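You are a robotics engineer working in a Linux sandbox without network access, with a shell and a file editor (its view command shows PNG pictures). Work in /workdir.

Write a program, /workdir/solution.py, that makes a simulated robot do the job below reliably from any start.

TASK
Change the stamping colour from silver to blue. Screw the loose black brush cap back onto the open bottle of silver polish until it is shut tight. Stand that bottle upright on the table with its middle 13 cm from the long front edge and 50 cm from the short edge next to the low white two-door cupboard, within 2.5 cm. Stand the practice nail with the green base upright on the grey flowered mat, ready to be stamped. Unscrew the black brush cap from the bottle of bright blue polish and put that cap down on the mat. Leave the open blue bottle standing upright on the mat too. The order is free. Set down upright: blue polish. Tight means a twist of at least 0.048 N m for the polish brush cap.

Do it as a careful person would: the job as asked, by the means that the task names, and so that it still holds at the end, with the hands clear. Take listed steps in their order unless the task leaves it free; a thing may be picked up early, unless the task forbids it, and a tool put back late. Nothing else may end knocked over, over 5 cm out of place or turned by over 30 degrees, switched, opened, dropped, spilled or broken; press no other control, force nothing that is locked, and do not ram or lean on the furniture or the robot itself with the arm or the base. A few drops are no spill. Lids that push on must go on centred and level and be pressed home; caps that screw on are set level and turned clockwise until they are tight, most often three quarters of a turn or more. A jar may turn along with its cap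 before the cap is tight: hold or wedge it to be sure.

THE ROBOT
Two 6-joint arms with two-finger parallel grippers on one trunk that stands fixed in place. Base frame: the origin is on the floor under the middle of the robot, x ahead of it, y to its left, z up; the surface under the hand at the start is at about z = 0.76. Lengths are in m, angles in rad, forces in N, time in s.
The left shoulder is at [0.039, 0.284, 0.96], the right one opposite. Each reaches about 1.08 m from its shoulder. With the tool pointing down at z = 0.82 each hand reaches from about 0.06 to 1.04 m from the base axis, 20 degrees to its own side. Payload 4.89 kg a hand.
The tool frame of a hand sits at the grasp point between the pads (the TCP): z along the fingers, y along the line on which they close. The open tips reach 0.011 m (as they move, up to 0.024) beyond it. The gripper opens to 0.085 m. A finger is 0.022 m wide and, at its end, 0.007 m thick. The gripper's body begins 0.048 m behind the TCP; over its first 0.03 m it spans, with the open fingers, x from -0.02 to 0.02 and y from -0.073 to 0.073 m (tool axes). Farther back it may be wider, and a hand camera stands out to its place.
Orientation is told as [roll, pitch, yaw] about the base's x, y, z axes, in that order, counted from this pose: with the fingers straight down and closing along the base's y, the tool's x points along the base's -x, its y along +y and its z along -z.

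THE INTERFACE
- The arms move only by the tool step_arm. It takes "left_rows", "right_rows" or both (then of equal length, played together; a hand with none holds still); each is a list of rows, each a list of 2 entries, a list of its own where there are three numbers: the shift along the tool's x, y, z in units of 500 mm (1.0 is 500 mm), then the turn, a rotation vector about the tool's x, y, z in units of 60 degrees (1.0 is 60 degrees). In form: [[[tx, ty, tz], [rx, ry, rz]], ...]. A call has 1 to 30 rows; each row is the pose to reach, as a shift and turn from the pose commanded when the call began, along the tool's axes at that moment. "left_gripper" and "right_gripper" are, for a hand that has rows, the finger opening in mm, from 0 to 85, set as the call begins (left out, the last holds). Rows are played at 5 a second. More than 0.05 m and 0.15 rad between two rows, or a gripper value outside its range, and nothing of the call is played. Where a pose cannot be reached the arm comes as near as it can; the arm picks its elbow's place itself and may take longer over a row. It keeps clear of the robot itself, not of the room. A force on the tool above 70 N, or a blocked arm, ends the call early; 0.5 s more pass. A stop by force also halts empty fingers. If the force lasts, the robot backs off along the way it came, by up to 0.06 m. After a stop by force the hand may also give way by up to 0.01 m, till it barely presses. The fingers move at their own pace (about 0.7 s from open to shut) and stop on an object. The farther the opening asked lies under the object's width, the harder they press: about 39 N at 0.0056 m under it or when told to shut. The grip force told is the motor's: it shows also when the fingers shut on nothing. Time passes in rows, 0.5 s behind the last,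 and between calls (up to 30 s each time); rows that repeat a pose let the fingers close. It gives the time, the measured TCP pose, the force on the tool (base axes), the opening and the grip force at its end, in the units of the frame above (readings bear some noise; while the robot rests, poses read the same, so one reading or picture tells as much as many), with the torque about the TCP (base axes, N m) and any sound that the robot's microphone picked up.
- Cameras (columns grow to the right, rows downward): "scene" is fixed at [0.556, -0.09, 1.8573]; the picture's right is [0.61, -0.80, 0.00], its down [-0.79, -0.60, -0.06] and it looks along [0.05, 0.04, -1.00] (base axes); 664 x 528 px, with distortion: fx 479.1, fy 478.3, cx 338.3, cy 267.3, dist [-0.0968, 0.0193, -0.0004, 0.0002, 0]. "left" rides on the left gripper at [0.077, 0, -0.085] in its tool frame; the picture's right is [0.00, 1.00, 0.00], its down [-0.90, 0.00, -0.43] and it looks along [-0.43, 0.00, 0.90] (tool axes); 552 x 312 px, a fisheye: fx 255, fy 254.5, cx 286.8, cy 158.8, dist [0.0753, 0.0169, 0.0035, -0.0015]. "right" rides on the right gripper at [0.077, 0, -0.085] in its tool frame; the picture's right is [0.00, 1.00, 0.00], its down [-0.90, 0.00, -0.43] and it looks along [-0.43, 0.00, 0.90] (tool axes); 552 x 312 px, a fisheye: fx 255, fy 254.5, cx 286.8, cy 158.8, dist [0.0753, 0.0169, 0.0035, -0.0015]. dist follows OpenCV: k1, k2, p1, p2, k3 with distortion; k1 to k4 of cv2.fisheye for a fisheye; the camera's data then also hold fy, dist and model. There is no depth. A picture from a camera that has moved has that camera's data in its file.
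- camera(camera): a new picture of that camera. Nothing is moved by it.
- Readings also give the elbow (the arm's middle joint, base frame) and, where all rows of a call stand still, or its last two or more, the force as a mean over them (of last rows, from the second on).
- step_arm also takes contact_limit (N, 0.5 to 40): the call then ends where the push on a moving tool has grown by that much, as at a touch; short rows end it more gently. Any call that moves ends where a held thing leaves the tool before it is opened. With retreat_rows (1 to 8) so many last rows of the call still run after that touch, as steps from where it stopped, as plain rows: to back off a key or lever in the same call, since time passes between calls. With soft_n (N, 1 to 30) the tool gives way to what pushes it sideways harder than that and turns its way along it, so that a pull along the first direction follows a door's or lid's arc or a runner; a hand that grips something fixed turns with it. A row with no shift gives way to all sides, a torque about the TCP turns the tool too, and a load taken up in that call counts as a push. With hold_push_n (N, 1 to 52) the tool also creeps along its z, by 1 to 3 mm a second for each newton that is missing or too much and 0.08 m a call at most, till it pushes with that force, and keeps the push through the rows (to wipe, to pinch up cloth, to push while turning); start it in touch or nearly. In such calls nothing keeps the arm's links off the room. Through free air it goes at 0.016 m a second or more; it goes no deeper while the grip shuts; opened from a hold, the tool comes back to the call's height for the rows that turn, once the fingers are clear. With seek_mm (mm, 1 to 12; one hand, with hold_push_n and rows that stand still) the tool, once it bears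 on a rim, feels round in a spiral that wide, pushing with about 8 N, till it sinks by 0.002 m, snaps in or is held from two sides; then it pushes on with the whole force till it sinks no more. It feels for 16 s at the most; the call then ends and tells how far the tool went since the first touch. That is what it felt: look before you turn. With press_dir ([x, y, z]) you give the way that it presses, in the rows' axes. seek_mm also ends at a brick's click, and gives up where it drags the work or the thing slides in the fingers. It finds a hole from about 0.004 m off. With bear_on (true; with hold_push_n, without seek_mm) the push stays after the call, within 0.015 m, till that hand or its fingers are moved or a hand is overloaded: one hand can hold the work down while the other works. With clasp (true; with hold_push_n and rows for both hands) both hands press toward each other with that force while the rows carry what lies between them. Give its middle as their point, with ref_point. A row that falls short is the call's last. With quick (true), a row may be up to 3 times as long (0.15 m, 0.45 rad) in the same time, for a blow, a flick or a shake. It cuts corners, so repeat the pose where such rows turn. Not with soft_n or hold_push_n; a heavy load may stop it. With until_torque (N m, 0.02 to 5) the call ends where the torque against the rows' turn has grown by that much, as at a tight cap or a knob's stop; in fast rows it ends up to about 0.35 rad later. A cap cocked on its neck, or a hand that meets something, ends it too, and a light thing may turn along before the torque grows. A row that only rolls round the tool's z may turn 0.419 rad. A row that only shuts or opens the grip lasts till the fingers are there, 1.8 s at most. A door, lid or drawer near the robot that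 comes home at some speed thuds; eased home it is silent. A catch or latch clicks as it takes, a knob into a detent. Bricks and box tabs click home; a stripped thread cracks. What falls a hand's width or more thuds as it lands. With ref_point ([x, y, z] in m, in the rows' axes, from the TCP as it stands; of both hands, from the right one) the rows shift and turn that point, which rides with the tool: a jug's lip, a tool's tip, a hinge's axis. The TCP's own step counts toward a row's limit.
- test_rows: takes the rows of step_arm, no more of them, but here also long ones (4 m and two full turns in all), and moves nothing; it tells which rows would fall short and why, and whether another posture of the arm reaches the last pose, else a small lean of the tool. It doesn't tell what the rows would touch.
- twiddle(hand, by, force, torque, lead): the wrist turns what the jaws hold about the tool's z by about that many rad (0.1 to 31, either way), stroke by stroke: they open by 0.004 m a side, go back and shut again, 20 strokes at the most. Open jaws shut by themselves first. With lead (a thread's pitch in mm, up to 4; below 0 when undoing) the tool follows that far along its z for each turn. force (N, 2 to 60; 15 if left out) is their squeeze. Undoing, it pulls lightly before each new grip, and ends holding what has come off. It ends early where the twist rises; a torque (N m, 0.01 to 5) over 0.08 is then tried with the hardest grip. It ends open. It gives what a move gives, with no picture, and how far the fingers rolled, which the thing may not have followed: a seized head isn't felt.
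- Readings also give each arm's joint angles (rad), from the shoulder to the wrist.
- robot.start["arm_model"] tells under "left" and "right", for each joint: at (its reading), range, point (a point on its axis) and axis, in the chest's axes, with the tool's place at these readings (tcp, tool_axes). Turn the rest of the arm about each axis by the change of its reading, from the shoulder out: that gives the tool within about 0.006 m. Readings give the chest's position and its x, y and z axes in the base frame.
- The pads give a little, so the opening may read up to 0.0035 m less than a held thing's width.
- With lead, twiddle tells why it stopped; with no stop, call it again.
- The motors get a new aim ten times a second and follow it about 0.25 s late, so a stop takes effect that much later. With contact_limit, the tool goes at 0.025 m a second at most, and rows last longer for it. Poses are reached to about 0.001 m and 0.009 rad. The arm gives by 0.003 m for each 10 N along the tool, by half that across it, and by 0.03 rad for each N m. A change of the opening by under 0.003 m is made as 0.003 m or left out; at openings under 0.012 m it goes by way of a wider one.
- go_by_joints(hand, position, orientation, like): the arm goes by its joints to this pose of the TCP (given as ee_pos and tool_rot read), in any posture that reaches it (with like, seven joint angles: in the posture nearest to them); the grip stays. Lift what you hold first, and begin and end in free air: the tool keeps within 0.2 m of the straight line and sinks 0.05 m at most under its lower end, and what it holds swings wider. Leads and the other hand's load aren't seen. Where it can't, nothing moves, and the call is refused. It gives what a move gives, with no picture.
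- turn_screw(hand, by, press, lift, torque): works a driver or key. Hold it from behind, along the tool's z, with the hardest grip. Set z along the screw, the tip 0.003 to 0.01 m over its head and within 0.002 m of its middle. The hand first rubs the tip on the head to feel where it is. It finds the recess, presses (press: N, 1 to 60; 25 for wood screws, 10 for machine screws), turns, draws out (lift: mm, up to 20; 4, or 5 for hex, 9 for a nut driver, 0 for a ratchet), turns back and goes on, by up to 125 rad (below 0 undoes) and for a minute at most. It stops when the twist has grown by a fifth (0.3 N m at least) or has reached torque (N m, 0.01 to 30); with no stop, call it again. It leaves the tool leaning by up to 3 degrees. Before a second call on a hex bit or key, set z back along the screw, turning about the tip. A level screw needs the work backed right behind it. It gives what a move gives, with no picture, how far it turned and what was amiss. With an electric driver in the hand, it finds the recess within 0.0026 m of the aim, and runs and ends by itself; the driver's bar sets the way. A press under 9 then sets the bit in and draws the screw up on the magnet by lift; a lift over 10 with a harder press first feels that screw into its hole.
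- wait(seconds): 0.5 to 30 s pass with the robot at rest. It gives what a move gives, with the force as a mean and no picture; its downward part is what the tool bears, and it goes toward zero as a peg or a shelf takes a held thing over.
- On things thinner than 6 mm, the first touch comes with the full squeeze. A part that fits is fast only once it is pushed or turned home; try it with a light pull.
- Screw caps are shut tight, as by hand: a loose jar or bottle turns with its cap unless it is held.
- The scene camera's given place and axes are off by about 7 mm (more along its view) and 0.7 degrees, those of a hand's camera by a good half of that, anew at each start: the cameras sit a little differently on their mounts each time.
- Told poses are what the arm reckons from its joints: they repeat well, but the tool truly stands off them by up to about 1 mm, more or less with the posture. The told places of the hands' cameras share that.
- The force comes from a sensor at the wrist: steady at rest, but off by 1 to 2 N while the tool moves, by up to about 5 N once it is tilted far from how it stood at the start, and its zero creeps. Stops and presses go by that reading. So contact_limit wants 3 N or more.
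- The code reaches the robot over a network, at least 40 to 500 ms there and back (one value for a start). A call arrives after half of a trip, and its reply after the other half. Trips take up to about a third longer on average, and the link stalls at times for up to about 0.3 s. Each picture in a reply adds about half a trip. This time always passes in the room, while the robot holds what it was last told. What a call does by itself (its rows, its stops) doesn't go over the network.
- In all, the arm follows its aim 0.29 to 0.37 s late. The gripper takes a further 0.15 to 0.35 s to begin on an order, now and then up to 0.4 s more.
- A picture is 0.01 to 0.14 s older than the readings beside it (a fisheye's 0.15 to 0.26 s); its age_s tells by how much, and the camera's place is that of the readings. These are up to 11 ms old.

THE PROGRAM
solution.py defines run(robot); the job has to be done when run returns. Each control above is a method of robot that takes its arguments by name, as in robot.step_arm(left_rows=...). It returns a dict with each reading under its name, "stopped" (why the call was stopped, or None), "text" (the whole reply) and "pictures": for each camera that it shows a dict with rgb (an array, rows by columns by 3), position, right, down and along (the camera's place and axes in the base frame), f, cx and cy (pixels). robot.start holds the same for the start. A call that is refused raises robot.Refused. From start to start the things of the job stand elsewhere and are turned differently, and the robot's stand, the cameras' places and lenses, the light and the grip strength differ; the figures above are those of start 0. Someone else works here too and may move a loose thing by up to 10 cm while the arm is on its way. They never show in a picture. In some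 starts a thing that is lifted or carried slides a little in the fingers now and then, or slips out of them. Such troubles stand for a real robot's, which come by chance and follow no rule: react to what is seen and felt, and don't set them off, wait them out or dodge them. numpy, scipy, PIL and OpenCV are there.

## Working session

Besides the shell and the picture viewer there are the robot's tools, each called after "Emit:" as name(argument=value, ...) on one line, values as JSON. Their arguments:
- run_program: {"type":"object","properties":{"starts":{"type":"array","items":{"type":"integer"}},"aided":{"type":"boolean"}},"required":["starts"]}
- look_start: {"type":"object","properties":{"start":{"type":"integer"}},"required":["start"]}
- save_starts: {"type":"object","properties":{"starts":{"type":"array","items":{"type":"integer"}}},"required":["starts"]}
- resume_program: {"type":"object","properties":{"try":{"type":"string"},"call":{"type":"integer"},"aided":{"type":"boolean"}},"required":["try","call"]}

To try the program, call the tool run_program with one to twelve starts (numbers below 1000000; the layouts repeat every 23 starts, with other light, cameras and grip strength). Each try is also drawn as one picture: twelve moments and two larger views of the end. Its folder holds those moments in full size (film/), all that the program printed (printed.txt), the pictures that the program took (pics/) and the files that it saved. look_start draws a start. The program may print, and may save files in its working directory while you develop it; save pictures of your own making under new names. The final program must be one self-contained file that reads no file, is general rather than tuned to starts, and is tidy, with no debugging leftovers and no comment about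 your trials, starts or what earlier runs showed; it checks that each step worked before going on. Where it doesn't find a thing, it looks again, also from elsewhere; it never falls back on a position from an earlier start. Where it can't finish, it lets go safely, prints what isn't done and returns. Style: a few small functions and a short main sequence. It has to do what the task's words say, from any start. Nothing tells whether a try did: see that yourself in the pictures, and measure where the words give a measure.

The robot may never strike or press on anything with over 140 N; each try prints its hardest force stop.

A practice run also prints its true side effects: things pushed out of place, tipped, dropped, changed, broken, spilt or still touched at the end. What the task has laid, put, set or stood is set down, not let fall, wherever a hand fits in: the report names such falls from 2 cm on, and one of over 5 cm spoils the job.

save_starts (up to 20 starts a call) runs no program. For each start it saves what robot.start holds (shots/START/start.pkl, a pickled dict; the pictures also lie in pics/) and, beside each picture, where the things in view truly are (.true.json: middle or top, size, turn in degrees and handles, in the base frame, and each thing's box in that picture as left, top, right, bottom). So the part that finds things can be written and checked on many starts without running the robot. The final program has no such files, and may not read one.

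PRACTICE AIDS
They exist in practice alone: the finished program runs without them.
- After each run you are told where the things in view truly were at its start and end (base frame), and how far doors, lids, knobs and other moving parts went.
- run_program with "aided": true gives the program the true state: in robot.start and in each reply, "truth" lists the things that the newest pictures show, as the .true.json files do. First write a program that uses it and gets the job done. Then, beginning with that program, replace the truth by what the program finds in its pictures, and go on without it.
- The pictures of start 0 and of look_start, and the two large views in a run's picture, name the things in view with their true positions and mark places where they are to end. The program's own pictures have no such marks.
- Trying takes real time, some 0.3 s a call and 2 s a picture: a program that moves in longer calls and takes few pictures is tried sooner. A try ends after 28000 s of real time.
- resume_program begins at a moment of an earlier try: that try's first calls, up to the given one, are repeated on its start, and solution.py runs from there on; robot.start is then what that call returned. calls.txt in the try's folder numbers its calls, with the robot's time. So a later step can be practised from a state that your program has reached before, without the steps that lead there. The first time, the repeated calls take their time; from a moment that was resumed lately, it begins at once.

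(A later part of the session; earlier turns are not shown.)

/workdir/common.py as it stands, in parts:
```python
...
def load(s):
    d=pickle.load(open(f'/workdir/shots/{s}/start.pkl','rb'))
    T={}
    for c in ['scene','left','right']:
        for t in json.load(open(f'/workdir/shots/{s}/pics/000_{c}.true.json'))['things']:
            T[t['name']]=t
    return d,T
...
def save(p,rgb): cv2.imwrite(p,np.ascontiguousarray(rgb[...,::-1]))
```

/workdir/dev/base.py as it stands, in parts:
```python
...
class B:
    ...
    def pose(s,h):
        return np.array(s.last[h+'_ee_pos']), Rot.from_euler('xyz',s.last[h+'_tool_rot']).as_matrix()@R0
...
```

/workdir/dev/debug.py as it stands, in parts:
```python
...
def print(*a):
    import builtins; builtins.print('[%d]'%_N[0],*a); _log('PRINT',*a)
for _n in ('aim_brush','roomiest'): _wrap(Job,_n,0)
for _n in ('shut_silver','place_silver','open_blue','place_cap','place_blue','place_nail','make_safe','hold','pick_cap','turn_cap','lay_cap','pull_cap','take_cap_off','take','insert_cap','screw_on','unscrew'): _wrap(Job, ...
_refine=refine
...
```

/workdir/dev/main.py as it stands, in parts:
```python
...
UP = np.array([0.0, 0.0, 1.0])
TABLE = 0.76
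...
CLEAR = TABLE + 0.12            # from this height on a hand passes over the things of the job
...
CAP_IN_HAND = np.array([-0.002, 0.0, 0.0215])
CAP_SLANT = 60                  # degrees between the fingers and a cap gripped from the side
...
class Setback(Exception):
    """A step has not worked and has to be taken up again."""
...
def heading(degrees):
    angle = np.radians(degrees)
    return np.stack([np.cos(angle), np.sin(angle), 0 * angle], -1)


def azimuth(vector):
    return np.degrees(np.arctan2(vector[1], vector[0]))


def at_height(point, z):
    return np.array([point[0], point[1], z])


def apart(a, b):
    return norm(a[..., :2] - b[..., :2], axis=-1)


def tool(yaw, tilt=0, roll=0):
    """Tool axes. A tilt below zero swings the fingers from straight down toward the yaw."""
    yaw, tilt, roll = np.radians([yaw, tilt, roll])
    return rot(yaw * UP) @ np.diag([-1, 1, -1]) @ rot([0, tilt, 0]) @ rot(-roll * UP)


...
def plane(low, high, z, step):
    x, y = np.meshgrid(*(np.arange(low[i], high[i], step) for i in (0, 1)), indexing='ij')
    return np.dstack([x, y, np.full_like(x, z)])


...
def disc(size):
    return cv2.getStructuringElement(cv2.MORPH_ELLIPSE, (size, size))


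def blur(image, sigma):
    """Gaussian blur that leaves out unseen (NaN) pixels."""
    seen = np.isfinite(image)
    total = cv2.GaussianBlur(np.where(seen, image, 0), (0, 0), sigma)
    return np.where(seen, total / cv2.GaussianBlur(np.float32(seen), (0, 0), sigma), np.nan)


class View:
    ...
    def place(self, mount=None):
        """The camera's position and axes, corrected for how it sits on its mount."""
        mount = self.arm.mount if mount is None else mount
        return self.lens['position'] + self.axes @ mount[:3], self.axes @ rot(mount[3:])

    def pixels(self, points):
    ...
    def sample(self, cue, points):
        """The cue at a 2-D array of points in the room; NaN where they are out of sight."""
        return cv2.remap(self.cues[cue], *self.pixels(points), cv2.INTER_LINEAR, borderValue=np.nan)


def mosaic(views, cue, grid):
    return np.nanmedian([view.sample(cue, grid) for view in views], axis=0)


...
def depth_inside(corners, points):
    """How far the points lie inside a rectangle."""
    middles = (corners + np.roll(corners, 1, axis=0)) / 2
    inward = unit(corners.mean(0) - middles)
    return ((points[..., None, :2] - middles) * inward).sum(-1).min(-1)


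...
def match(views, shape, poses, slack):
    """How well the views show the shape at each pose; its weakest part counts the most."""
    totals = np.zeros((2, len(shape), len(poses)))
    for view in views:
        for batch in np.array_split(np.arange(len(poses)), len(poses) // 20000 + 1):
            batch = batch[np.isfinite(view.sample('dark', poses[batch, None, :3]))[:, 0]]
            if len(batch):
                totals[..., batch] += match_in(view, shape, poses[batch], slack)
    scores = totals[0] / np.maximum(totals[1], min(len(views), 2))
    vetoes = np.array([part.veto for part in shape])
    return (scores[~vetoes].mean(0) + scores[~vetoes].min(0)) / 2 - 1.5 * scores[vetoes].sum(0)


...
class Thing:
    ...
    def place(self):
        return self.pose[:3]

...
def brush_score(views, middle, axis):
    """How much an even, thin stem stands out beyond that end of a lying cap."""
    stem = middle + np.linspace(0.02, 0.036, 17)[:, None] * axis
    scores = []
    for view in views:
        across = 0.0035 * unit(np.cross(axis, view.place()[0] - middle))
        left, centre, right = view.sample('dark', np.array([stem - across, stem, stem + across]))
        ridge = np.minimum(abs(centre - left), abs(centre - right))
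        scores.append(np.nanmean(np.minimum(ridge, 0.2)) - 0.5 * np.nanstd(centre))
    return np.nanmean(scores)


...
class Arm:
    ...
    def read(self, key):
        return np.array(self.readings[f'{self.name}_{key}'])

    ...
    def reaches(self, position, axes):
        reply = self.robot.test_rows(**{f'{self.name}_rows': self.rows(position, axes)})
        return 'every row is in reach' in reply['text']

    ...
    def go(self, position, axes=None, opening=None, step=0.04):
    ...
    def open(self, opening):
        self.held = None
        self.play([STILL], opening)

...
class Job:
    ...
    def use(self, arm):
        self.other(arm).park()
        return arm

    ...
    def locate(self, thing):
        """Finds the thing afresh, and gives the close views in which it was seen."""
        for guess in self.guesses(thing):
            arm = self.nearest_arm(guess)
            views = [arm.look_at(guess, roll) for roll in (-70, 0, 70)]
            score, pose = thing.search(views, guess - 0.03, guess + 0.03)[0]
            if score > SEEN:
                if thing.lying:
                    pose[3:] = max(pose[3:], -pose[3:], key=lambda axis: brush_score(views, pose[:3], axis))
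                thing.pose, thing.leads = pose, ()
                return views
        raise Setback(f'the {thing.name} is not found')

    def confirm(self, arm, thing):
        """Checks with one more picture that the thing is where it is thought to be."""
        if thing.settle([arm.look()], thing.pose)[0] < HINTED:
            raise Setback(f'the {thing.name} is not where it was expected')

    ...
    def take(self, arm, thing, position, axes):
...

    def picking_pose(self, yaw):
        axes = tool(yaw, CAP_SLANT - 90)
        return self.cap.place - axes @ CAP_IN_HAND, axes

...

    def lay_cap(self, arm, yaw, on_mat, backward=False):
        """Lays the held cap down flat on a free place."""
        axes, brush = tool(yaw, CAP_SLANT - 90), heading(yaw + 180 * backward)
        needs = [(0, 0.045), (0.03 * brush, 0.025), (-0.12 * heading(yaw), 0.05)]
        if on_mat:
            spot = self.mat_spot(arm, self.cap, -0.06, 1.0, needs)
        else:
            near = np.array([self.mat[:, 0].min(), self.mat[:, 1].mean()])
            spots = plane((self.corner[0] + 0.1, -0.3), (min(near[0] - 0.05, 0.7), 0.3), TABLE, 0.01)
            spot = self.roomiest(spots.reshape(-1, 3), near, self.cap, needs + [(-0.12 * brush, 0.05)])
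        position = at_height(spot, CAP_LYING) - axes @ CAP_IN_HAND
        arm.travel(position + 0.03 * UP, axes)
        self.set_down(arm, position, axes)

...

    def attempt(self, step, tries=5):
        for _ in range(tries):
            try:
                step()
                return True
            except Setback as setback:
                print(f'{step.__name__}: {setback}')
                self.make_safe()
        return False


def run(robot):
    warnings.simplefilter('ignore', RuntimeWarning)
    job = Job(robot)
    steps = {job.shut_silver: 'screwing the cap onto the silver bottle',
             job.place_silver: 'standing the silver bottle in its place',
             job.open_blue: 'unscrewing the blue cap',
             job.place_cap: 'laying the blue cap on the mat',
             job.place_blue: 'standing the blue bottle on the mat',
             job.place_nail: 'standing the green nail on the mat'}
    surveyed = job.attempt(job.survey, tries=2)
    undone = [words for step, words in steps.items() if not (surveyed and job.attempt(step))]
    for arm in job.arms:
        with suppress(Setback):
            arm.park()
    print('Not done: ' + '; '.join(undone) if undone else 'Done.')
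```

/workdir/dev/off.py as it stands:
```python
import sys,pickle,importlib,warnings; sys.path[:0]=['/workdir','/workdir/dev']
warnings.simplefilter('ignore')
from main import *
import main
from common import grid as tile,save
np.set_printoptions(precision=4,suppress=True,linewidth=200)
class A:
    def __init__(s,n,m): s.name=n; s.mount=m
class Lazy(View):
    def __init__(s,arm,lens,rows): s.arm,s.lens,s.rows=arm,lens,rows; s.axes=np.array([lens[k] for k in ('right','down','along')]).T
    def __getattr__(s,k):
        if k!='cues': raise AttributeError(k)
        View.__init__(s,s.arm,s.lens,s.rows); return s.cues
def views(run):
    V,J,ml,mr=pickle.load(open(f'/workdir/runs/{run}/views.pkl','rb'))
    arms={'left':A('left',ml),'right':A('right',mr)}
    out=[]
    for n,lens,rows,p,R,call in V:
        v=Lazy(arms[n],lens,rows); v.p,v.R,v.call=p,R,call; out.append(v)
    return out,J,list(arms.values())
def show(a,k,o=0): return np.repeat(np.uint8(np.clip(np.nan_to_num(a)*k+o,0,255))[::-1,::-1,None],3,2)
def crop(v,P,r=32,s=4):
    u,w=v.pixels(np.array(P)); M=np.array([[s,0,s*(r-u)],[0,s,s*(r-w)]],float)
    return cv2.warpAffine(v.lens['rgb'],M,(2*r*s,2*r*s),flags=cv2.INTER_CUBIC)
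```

```bash
cd /workdir && cat > /tmp/c.py <<'E'
import sys; sys.path.insert(0,'/workdir/dev')
from off import *
from common import top
V,J,arms=views('019_start12')
g=plane(*J['area'],TABLE,0.002)
g1=plane(*J['area'],TABLE,0.001)
rgb=np.nanmedian([np.where(np.isfinite(v.sample('dark',g1))[...,None],cv2.remap(v.lens['rgb'],*v.pixels(g1),cv2.INTER_LINEAR),np.nan) for v in V[:17]],axis=0)
rgb=np.uint8(np.nan_to_num(rgb))
f=cv2.resize(J['free'],rgb.shape[1::-1])
e=cv2.Canny(np.uint8(f<0.001)*255,50,100)>0
rgb[e]=(255,0,0)
save('/workdir/view/a.png',rgb[::-1,::-1])
print(J['area'])
E
timeout 300 python /tmp/c.py; python - <<'E'
import json
for t in json.load(open('/workdir/shots/12/pics/000_scene.true.json'))['things']: print(t['name'],t.get('centre'),t.get('size'))
E
```

```text
(array([ 0.498 , -0.4768]), array([1.0588, 0.3932]))
silver stamping polish [0.566, -0.219, 0.783] [0.028, 0.028, 0.047]
table front strip None [1.2, 0.24]
practice nail on the green stand [0.928, 0.204, 0.777] [0.032, 0.032, 0.033]
flowered work mat [0.898, -0.05, 0.761] [0.42, 0.285, 0.001]
blue stamping polish [0.65, -0.2, 0.783] [0.028, 0.028, 0.047]
polish brush cap [0.815, -0.365, 0.798] [0.016, 0.016, 0.061]
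polish brush cap [0.82, -0.43, 0.798] [0.016, 0.016, 0.061]
polish brush cap [0.65, -0.2, 0.798] [0.016, 0.016, 0.061]
white stamping polish [0.815, -0.365, 0.783] [0.028, 0.028, 0.047]
gel polish bottle [0.82, -0.43, 0.783] [0.028, 0.028, 0.047]
polish brush cap [0.885, -0.37, 0.798] [0.016, 0.016, 0.061]
polish brush cap [0.875, -0.31, 0.798] [0.016, 0.016, 0.061]
top coat bottle [0.885, -0.37, 0.783] [0.028, 0.028, 0.047]
black stamping polish [0.875, -0.31, 0.783] [0.028, 0.028, 0.047]
dispenser lid [0.988, -0.325, 0.858] None
cotton pad [0.92, -0.48, 0.761] None
```

View /workdir/view/a.png

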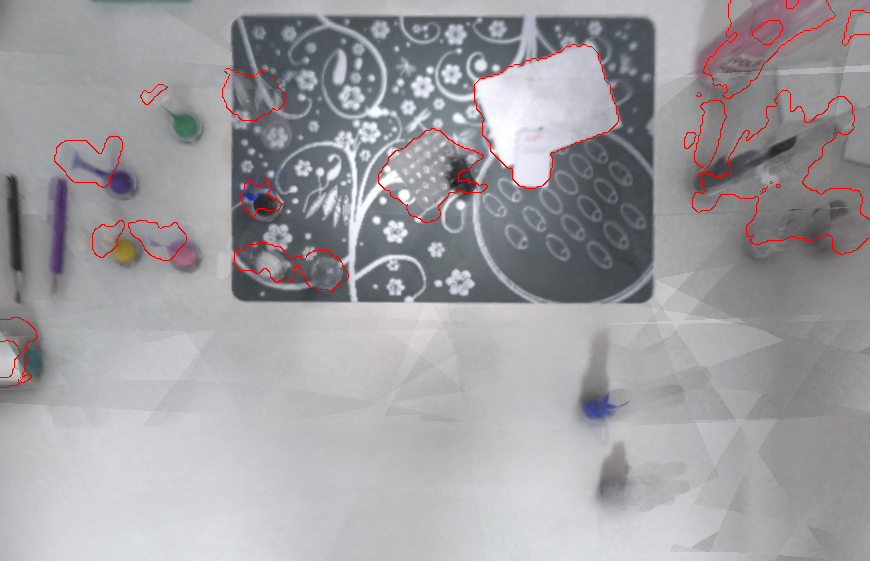

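```bash
cd /workdir && python - <<'E'
import json,glob
T={}
for f in glob.glob('/workdir/shots/*/pics/*.true.json'):
    for t in json.load(open(f))['things']:
        T.setdefault(t['name'],(t.get('centre'),t.get('size')))
for k,v in T.items(): print(k,v)
E
cat > /tmp/c.py <<'E'
import sys; sys.path.insert(0,'/workdir/dev')
from off import *
ims=[]
for r in ('019_start12','019_start9','019_start10','019_start15'):
    V,J,arms=views(r); views_=V[:17]; mat=J['mat']
    grid=plane(mat.min(0)-.05,mat.min(0)+[.35,.52],TABLE,0.002)[:200,:280]
    details = []
    for view in views_:
        dark = view.sample('dark', grid)
        seen = cv2.erode(np.uint8(np.isfinite(dark)), disc(9))
        details.append(np.where(seen, blur(dark, 1.5) - blur(dark, 6), np.nan))
    ground = np.nanmedian(details, axis=0)
    discord = np.nanmedian([blur(abs(detail - ground), 3) for detail in details], axis=0)
    q=discord / (blur(abs(ground), 4) + 0.03)
    im=show(-mosaic(views_,'dark',grid),150,200); m=cv2.morphologyEx(np.uint8(q>0.36), cv2.MORPH_OPEN, disc(3))[::-1,::-1]>0
    im[m,0]=255; im[m,1]//=2
    ims.append(cv2.resize(im,(560,400)))
save('/workdir/view/a.png',tile(ims,2))
E
timeout 300 python /tmp/c.py
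```

```text
silver stamping polish ([0.572, 0.232, 0.783], [0.028, 0.028, 0.047])
table front strip (None, [1.2, 0.24])
practice nail on the green stand ([0.913, 0.247, 0.777], [0.032, 0.032, 0.033])
flowered work mat ([0.898, 0.0, 0.761], [0.42, 0.285, 0.001])
blue stamping polish ([0.65, -0.15, 0.783], [0.028, 0.028, 0.047])
polish brush cap ([0.65, -0.15, 0.798], [0.016, 0.016, 0.061])
sticky roll ([0.69, 0.449, 0.783], None)
lint roller ([0.69, 0.5, 0.783], [0.213, 0.032, 0.024])
practice nail on the pink stand ([0.8, 0.255, 0.777], [0.032, 0.032, 0.033])
practice nail on the yellow stand ([0.805, 0.315, 0.777], [0.032, 0.032, 0.033])
practice nail on the white stand ([0.79, 0.17, 0.778], [0.032, 0.032, 0.033])
dotting tool ([0.812, 0.38, 0.764], [0.007, 0.008, 0.125])
practice nail on the grey stand ([0.783, 0.115, 0.778], [0.032, 0.032, 0.033])
clean-up brush ([0.815, 0.423, 0.764], [0.007, 0.008, 0.125])
practice nail on the black stand ([0.85, 0.175, 0.778], [0.032, 0.032, 0.033])
white stamping polish ([0.815, -0.415, 0.783], [0.028, 0.028, 0.047])
black stamping polish ([0.875, -0.36, 0.783], [0.028, 0.028, 0.047])
gel polish bottle ([0.82, -0.48, 0.783], [0.028, 0.028, 0.047])
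practice nail on the purple stand ([0.922, 0.268, 0.777], [0.032, 0.032, 0.033])
top coat bottle ([0.885, -0.32, 0.783], [0.028, 0.028, 0.047])
dispenser lid ([0.988, -0.275, 0.858], None)
scraper card ([0.899, -0.089, 0.762], [0.035, 0.056, 0.001])
cotton pad ([0.92, -0.48, 0.761], None)
```

View /workdir/view/a.png

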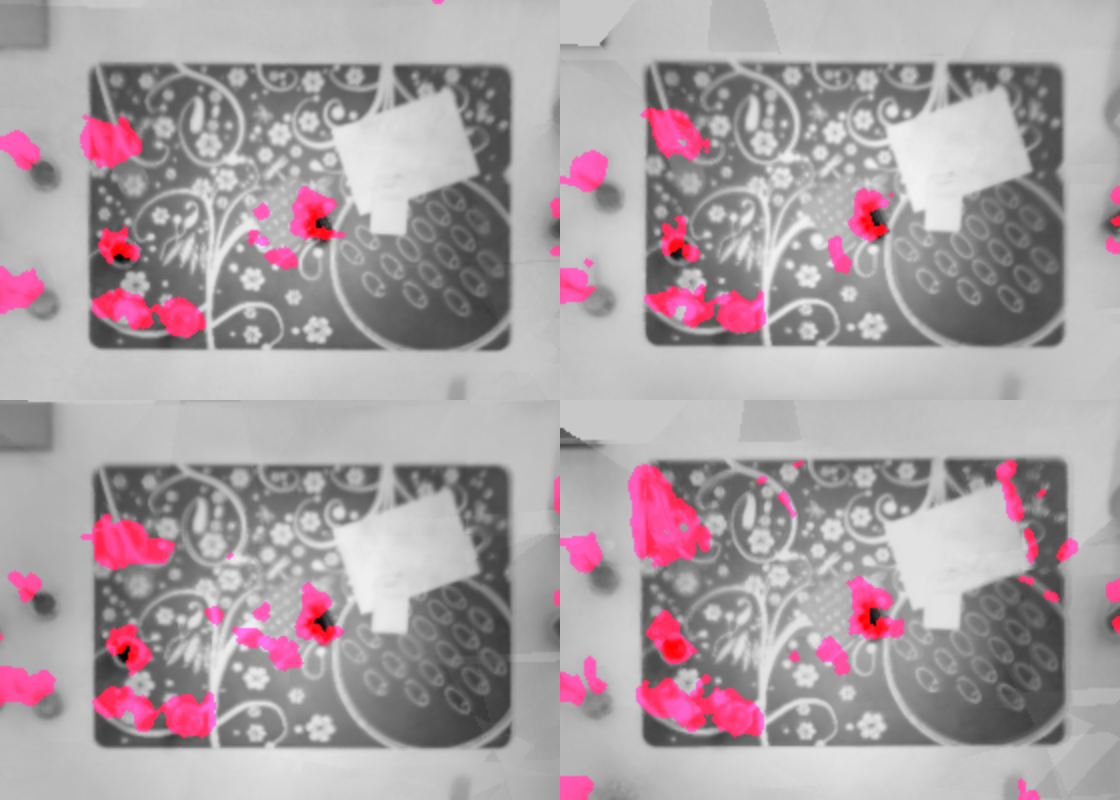

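```bash
cd /workdir && for r in runs/01[5-9]_*; do grep -H -B1 "PRINT.*slipped" $r/log.txt | cut -c6-200 | sed 's/log.txt//; s/stopped in/ /' | cut -c1-150; done; grep -h -A12 "place_nail" runs/019_start15/log.txt | cut -c1-170 | head -20; grep -c . runs/019_start15/calls.txt; tail -1 runs/019_start15/calls.txt
```

```text
017_start0/-[63]   play right None {} [ 0.5323 -0.2016  0.8633] yaw 25 F [-0.2 -0.4 -0.4] Tz 0.010 w 23.9/0   row 6 (right hand): the held thing left 
017_start0/:[63] PRINT shut_silver: the silver bottle has slipped from the fingers

017_start0/-[75]   play right None {} [ 0.5298 -0.2043  0.8546] yaw 24 F [-0.6 -0.6 -0.7] Tz 0.000 w 21.6/0   row 5 (right hand): the held thing left 
017_start0/:[75] PRINT shut_silver: the silver bottle has slipped from the fingers
018_start0/-[51]   play right None {} [ 0.5313 -0.2022  0.827 ] yaw 25 F [-0.5 -0.6 -0.2] Tz 0.000 w 23.7/0   row 3 (right hand): the held thing left 
018_start0/:[51] PRINT shut_silver: the silver bottle has slipped from the fingers
018_start5/-[158]   play left None {} [ 0.6153 -0.0201  0.8267] yaw -38 F [ 0.1 -0.3  0.2] Tz -0.010 w 22.8/0   row 3 (left hand): the held thing left
018_start5/:[158] PRINT place_silver: the silver bottle has slipped from the fingers
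019_start12/-[78]   play right None {} [ 0.8667 -0.0755  0.8797] yaw 23 F [0.1 0.  1.1] Tz 0.010 w 10.9/0   row 2 (right hand): the held thing left th
019_start12/:[78] PRINT shut_silver: the loose cap has slipped from the fingers

019_start12/-[111]   play right None {} [ 0.9188 -0.0407  0.8768] yaw -1 F [-0.2  0.1  0.5] Tz 0.010 w 10.4/0   row 3 (right hand): the held thing lef
019_start12/:[111] PRINT shut_silver: the loose cap has slipped from the fingers
019_start13/-[195]   play left None {} [ 0.6163 -0.0203  0.8273] yaw -38 F [-0.7 -0.1  0.8] Tz -0.010 w 18.4/0   row 3 (left hand): the held thing lef
019_start13/:[195] PRINT place_silver: the silver bottle has slipped from the fingers
[369] >> place_nail 
[376] search green nail v87 n3 0.628 [0.9725 0.1475]  2nd 0.077 [0.97 0.12]
[376] roomiest -> [0.947 0.029 0.761]
[376] >> take  left green nail
[378]   play left None (contact_limit) [0.9697 0.1482 0.8662] yaw -17 F [ 0.2 -0.2  0.3] Tz -0.010 w 40.0/0 
[379]     refine (v90) p -> (0.644 [0.9727 0.1481 0.76   0.     0.     1.    ])
[380]   play left None (contact_limit) [0.9692 0.1494 0.796 ] yaw -17 F [0.1 0.2 0.8] Tz -0.010 w 40.0/0 
[381]   play left 7 {} [0.9691 0.1493 0.796 ] yaw -17 F [-0.1  0.1  0.7] Tz -0.010 w 20.4/29 
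[384]   play left None (contact_limit) [0.944  0.0291 0.8173] yaw -9 F [0.4 0.3 0.3] Tz -0.030 w 20.4/29 
[385]   play left None (contact_limit) [0.9442 0.0289 0.7974] yaw -8 F [0.3 0.  1.5] Tz 0.000 w 20.4/30 TOUCH
[386]   play left 40 {} [0.9441 0.0289 0.7973] yaw -8 F [0.  0.1 0.8] Tz -0.010 w 40.4/0 
[390]       TRUE ('green', [0.948, 0.028, 0.778], 0)
[394] search green nail v91 n3 0.589 [0.9487 0.0288]  2nd 0.138 [0.92 0.06]
395
395 759.4 s step_armgrep: runs/015_start1/log.txt: No such file or directory
```

```bash
cd /workdir && cp dev/main.py dev/main_019.py && python - <<'E'
p='dev/main.py'; s=open(p).read()
def rep(a,b):
    global s
    assert s.count(a)==1,(s.count(a),a)
    s=s.replace(a,b)
rep("""    totals = np.zeros((2, len(shape), len(poses)))
    for view in views:
        for batch in np.array_split(np.arange(len(poses)), len(poses) // 20000 + 1):
            batch = batch[np.isfinite(view.sample('dark', poses[batch, None, :3]))[:, 0]]
""","""    totals = np.zeros((2, len(shape), len(poses)))
    inside = poses[:, None, :3] + 0.016 * poses[:, None, 3:]
    for view in views:
        for batch in np.array_split(np.arange(len(poses)), len(poses) // 20000 + 1):
            batch = batch[np.isfinite(view.sample('dark', inside[batch]))[:, 0]]
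""")
rep('''    """How much an even, thin stem stands out beyond that end of a lying cap."""''',
    '''    """How much an even, thin or blue stem stands out beyond that end of a lying cap."""''')
rep("""        scores.append(np.nanmean(np.minimum(ridge, 0.2)) - 0.5 * np.nanstd(centre))
""","""        blue = np.maximum(view.sample('blue', stem[None]) - 0.15, 0)
        scores.append(np.nanmean(np.minimum(ridge, 0.2) + blue) - 0.5 * np.nanstd(centre))
""")
rep("""                if thing.lying:
                    pose[3:] = max(pose[3:], -pose[3:], key=lambda axis: brush_score(views, pose[:3], axis))
""","""                if thing.lying:
                    pose[3:] = self.brush_end(views, pose[:3], pose[3:])
""")
rep("""    def confirm(self, arm, thing):
""","""    def brush_end(self, views, middle, axis):
        \"\"\"Where the lying cap's brush points; the mat's pattern needs clear signs to make that the near end.\"\"\"
        doubt = 0.05 * (depth_inside(self.mat, middle) > -0.01)
        return max(axis, -axis, key=lambda end: brush_score(views, middle, end) + doubt * end[0])

    def confirm(self, arm, thing):
""")
a=s.index("    def picking_pose(self, yaw):"); b=s.index("    def lay_cap(")
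s=s[:a]+'''    def lift_cap(self, arm, yaw, tilt=CAP_SLANT - 90):
        """Lifts the lying cap if it is in reach, and keeps it low until it is over the mat's front."""
        axes = tool(yaw, tilt)
        position = self.cap.place - axes @ CAP_IN_HAND
        if not self.use(arm).reaches(position + 0.07 * UP, axes) or not arm.reaches(position, axes):
            return False
        self.take(arm, self.cap, position, axes)
        arm.go(arm.position + 0.04 * UP, step=0.015)
        nearer = max(self.cap.place[0] - self.mat[:, 0].min(), 0) * -self.inward
        way = np.linspace(self.cap.place, self.cap.place + nearer)
        if min(apart(way, bottle.place).min() for bottle in (self.silver, self.blue)) > 0.05:
            arm.go(arm.position + nearer, step=0.025)
        return True

    def pick_cap(self, arm):
        """Picks up the lying cap with its brush pointing away from the wrist, turning it if need be."""
        for _ in range(4):
            self.locate(self.cap)
            brush = azimuth(self.cap.pose[3:])
            if abs(brush) < 110 and self.lift_cap(arm, brush):
                return
            self.turn_cap(brush)
        raise Setback('the cap does not come to lie the right way round')

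    def turn_cap(self, brush):
        """Lays the cap down nearer, with its brush pointing away from the robot."""
        backward = abs(brush) > 90
        yaw = brush + 180 * backward
        wrist = self.cap.place - 0.12 * heading(yaw)
        for tilt in (CAP_SLANT - 90, -43):
            for arm in sorted(self.arms, key=lambda arm: apart(wrist, arm.base)):
                if self.lift_cap(arm, yaw, tilt):
                    self.lay_cap(arm, -130 * arm.side if backward else 0, on_mat=False, backward=backward)
                    return
        raise Setback('the cap lies out of reach')

'''+s[b:]
rep("""    undone = [words for step, words in steps.items() if not (surveyed and job.attempt(step))]
""","""    done = {step: surveyed and job.attempt(step) for step in steps}
    for step in (job.place_silver, job.place_cap, job.place_blue, job.place_nail):
        done[step] = done[step] and job.attempt(step)       # looks again; acts only on what has moved
    undone = [words for step, words in steps.items() if not done[step]]
""")
rep("def attempt(self, step, tries=5):","def attempt(self, step, tries=6):")
open(p,'w').write(s)
E
sed -n 1,60p dev/kin.py
```

```text
import numpy as np, pickle
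from scipy.spatial.transform import Rotation as Rot
import sys; sys.path.insert(0,'/workdir/dev')
from base import *
d=pickle.load(open('/workdir/shots/0/start.pkl','rb'))
class K:
    def __init__(s,m):
        i=[0,1,3,4,5,6]
        s.at=np.array(m['at'])[i]; s.rng=np.array(m['range'])[i]; s.pt=np.array(m['point'])[i]+[0,0,0.96]; s.ax=np.array(m['axis'])[i]
        s.tcp=np.array(m['tcp'])+[0,0,0.96]; s.R=np.array(m['tool_axes']).T
    def fk(s,q):
        R=np.eye(3); t=np.zeros(3); P=[];A=[]
        for k in range(6):
            P.append(R@s.pt[k]+t); A.append(R@s.ax[k])
            Q=rot(s.ax[k]*(q[k]-s.at[k])); t=t+R@(s.pt[k]-Q@s.pt[k]); R=R@Q
        return R@s.tcp+t,R@s.R,np.array(P),np.array(A)
    def ik(s,p,R,q):
        q=q.copy()
        for it in range(60):
            a,B_,P,A=s.fk(q); e=np.r_[p-a,0.3*rv(R@B_.T)]
            if np.linalg.norm(e)<1e-4: return q,True
            J=np.vstack([np.cross(A,a-P).T,0.3*A.T])
            dq=J.T@np.linalg.solve(J@J.T+1e-4*np.eye(6),e); dq*=min(1,0.2/np.abs(dq).max())
            q=np.clip(q+dq,s.rng[:,0],s.rng[:,1])
        return q,False
KK={h:K(d['arm_model'][h]) for h in ['left','right']}
def show(h,p,R,lab=''):
    k=KK[h]; q,ok=k.ik(np.array(p),R,k.at); _,_,P,A=k.fk(q)
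    print(lab,h,np.round(p,3),ok,np.round(np.degrees(q)),'fore',np.round(P[3]-[0,0,.76],3),'w1',np.round(P[4]-[0,0,.76],3),'int',np.round(p-R[:,2]*0.242-[0,0,.76],3))
if __name__=='__main__':
  for ex,my in [(0.425,0),(0.425,-0.1),(0.525,-0.1),(0.525,-0.05),(0.525,0)]:
    W=np.array([ex+0.11,my,0.76]); print(ex,my)
    for h,o,sg in [('left','right',1),('right','left',-1)]:
        az=-110*sg
        R=ori(az+180,72); show(h,W+[0,0,0.018]-0.01*R[:,2],R,'hold')
        R=ori(az-90*sg+180,60); show(o,W+[0,0,0.09]-0.015*R[:,2],R,'  ins')
    R=ori(27,-30); show('right',np.array([ex+0.408,my-0.01,0.77])-0.015*R[:,2],R,'pick')
```

```bash
cd /workdir && python - <<'E'
p='dev/main.py'; s=open(p).read()
a="""        if not self.use(arm).reaches(position + 0.07 * UP, axes) or not arm.reaches(position, axes):
"""
b="""        if not all(self.use(arm).reaches(point, axes) for point in (at_height(position, CLEAR), position)):
"""
assert a in s
open(p,'w').write(s.replace(a,b))
E
sed -i "s/'pick_cap','turn_cap'/'pick_cap','lift_cap','turn_cap'/" dev/debug.py; cat dev/main.py dev/debug.py > solution.py; python -m py_compile solution.py && echo ok
```

```text
ok
```

Emit:
resume_program(try="019_start12", call=143, aided=true)

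```text
start 12: the program ran to its end; ended at 999 s after 363 calls; force stops 0; side effects: none; picture: runs/020_start12/film.png
truly, at the start (base frame, m): silver stamping polish middle [0.566, -0.219, 0.783], turned 145.0 degrees; table front strip top [0.605, -0.05, 0.76], turned -90.0 degrees; practice nail on the green stand middle [0.928, 0.204, 0.777], turned 5.0 degrees; flowered work mat middle [0.898, -0.05, 0.761], turned -90.0 degrees; blue stamping polish middle [0.65, -0.2, 0.783], turned -90.0 degrees; polish brush cap middle [0.815, -0.365, 0.798], turned -101.0 degrees; polish brush cap middle [0.82, -0.43, 0.798], turned -59.0 degrees; polish brush cap middle [0.65, -0.2, 0.798], turned -90.0 degrees; white stamping polish middle [0.815, -0.365, 0.783], turned -101.0 degrees; gel polish bottle middle [0.82, -0.43, 0.783], turned -59.0 degrees; polish brush cap middle [0.885, -0.37, 0.798], turned -73.0 degrees; polish brush cap middle [0.875, -0.31, 0.798], turned -87.0 degrees; top coat bottle middle [0.885, -0.37, 0.783], turned -73.0 degrees; black stamping polish middle [0.875, -0.31, 0.783], turned -87.0 degrees; dispenser lid middle [0.988, -0.325, 0.858], turned to 0.0 degrees (shut 0.0, open 125.0); cotton pad middle [0.92, -0.48, 0.761], its own corners [[0.9, -0.447, 0.761], [0.887, -0.5, 0.761], [0.94, -0.514, 0.761], [0.953, -0.46, 0.761]], 100% lying open
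truly, at the end (base frame, m): silver stamping polish middle [0.608, 0.202, 0.783], turned 124.0 degrees; table front strip top [0.605, -0.05, 0.76], turned -90.0 degrees; practice nail on the green stand middle [0.917, 0.058, 0.778], turned 26.0 degrees; flowered work mat middle [0.899, -0.05, 0.761], turned -90.0 degrees; blue stamping polish middle [0.837, -0.198, 0.785], turned -66.0 degrees; sticky roll middle [0.69, 0.399, 0.783], turned to -0.0 degrees (shut 0.0, open 360.0); lint roller middle [0.69, 0.45, 0.783], turned -90.0 degrees; polish brush cap middle [0.608, 0.202, 0.798], turned -94.0 degrees; polish brush cap middle [0.815, -0.365, 0.798], turned -101.0 degrees; polish brush cap middle [0.82, -0.43, 0.798], turned -59.0 degrees; white stamping polish middle [0.815, -0.365, 0.783], turned -101.0 degrees; gel polish bottle middle [0.82, -0.43, 0.783], turned -59.0 degrees; clean-up brush middle [0.814, 0.373, 0.764], turned 3.0 degrees; practice nail on the yellow stand middle [0.805, 0.265, 0.777], turned -68.0 degrees; dotting tool middle [0.812, 0.33, 0.764], turned -4.0 degrees; polish brush cap middle [0.885, -0.37, 0.798], turned -73.0 degrees
truly, parts that move: dispenser lid turns from 0 (shut) to 125 (open) degrees: 0 at the start, 0 to 0 on the way, 0 at the end; sticky roll turns from 0 (shut) to 360 (open) degrees: -0 at the start, -0 to -0 on the way, -0 at the end; jelly stamper head slides from 0 (shut) to 4 (open) mm: -0 at the start, -0 to -0 on the way, -0 at the end; dryer fan turns from 0 (shut) to 360 (open) degrees: 0 at the start, 0 to 0 on the way, 0 at the end
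[363] Done.
```

```bash
cd /workdir && grep -v refine runs/020_start12/log.txt | sed -n 10,48p | cut -c1-170; grep -n "RIM" runs/020_start12/log.txt | cut -c1-150; grep "search\|roomiest" runs/020_start12/log.txt | tail -9 | cut -c1-150
```

```text
[26]       TRUE ('polish', [1.033, -0.03, 0.769], 90)
[35]   play left None (contact_limit) [0.8343 0.0081 0.879 ] yaw -28 F [-0.1  0.   0.8] Tz -0.010 w 85.3/0 
[38] find_mat -> [[ 0.757 -0.262] [ 0.757  0.158] [ 1.042  0.158] [ 1.042 -0.262]]
[38] find_corner -> ([0.478 0.702 0.76 ] [ 1. -0.  0.] [0. 1. 0.])
[38] search silver bottle v0 n17 0.374 [ 0.5688 -0.0217]  2nd 0.140 [0.69 0.33]
[38] search blue bottle v0 n17 0.597 [ 0.6493 -0.1992]  2nd 0.278 [ 0.87 -0.31]
[38] search green nail v0 n17 0.587 [0.9297 0.2051]  2nd 0.312 [ 0.98 -0.32]
[38] search loose cap v0 n17 0.662 [ 1.018  -0.0269] az -13 2nd 0.519 [0.84 0.13]
[38] >> shut_silver 
[45] search silver bottle v17 n3 0.588 [ 0.5671 -0.0207]  2nd 0.110 [ 0.56 -0.03]
[45] roomiest -> [ 0.568 -0.02   0.76 ]
[45] cap_on_neck -> None
[45] >> pick_cap  right
[48]       TRUE ('polish', [1.178, -0.06, 0.81], 0)
[48]       TRUE ('polish', [1.179, -0.005, 0.81], 0)
[52] search loose cap v20 n3 0.641 [ 1.0203 -0.0272] az 171 2nd 0.494 [ 1.03 -0.04]
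[52] brush_score -> -0.135
[52] brush_score -> -0.038
[52] >> lift_cap  right -9.423
[53] >> turn_cap  -9.423
[53] >> lift_cap  right -9.423
[54] >> lift_cap  left -9.423
[56] >> lift_cap  right -9.423
[58] >> take  right loose cap
[60]   play right 30 {} [ 1.0042 -0.0248  0.8804] yaw -9 F [ 0.4 -0.5  1. ] Tz 0.050 w 30.4/0 
[61]   play right None (contact_limit) [ 1.0043 -0.0245  0.8535] yaw -9 F [ 0.5 -0.2  1.6] Tz 0.060 w 30.4/0 
[62]       TRUE ('polish', [1.178, 0.05, 0.81], 0)
[63]   play right None (contact_limit) [ 1.0046 -0.0243  0.7863] yaw -9 F [-0.2 -0.8  4.5] Tz 0.100 w 30.4/0 
[64]   play right 10.500 {} [ 1.0051 -0.0249  0.7868] yaw -9 F [-1.  -0.9  6.5] Tz 0.070 w 16.1/17 
[66] >> lay_cap  right 0
[66] roomiest -> [ 0.698 -0.09   0.76 ]
[69]   play right None (contact_limit) [ 0.6858 -0.09    0.8172] yaw -0 F [ 0.1 -0.1  1.3] Tz 0.050 w 15.6/21 
[70]   play right None (contact_limit) [ 0.6859 -0.09    0.8071] yaw -0 F [0.1 0.  1.6] Tz 0.040 w 15.6/21 
[71]   play right None (contact_limit) [ 0.6853 -0.0906  0.7932] yaw 0 F [ 0.4 -0.4  2.6] Tz 0.060 w 15.6/22 TOUCH
[72]   play right 30 {} [ 0.6853 -0.0905  0.7933] yaw 0 F [-0.5 -0.4  1.4] Tz 0.070 w 29.6/0 
[76]       TRUE ('polish', [0.712, -0.091, 0.768], 90)
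[80] search loose cap v24 n3 0.778 [ 0.6986 -0.0905] az -1 2nd 0.250 [ 0.69 -0.09]
[80] brush_score -> 0.037
[80] brush_score -> -0.041
66:[98]     refine (v29) RIM+BRUSH -> (0.613 [ 0.5658 -0.0196  0.8634 -0.0208  0.0099 -0.9997])
70:[101]     refine (v31) RIM+BRUSH -> (0.619 [ 0.5675 -0.0203  0.8651  0.0189 -0.0032 -0.9998])
74:[104]     refine (v33) RIM+BRUSH -> (0.630 [ 0.5671 -0.0212  0.8656  0.0114 -0.0085 -0.9999])
79:[107]     refine (v35) RIM+BRUSH -> (0.622 [ 0.5661 -0.0204  0.8649 -0.0058  0.0031 -1.    ])
[318] search green nail v70 n3 0.594 [0.9283 0.2047]  2nd 0.045 [0.95 0.22]
[318] roomiest -> [0.917 0.058 0.761]
[336] search green nail v74 n3 0.586 [0.9188 0.0587]  2nd 0.088 [0.93 0.02]
[342] search silver bottle v77 n3 0.571 [0.6086 0.2031]  2nd 0.034 [0.64 0.19]
[349] search loose cap v80 n3 0.697 [ 0.8155 -0.1131] az 160 2nd 0.238 [ 0.8  -0.11]
[355] search blue bottle v83 n3 0.711 [ 0.8351 -0.1971]  2nd 0.148 [ 0.86 -0.22]
[355] roomiest -> [ 0.832 -0.197  0.761]
[362] search green nail v86 n3 0.591 [0.9184 0.0584]  2nd 0.041 [0.89 0.06]
[362] roomiest -> [0.917 0.058 0.761]
```

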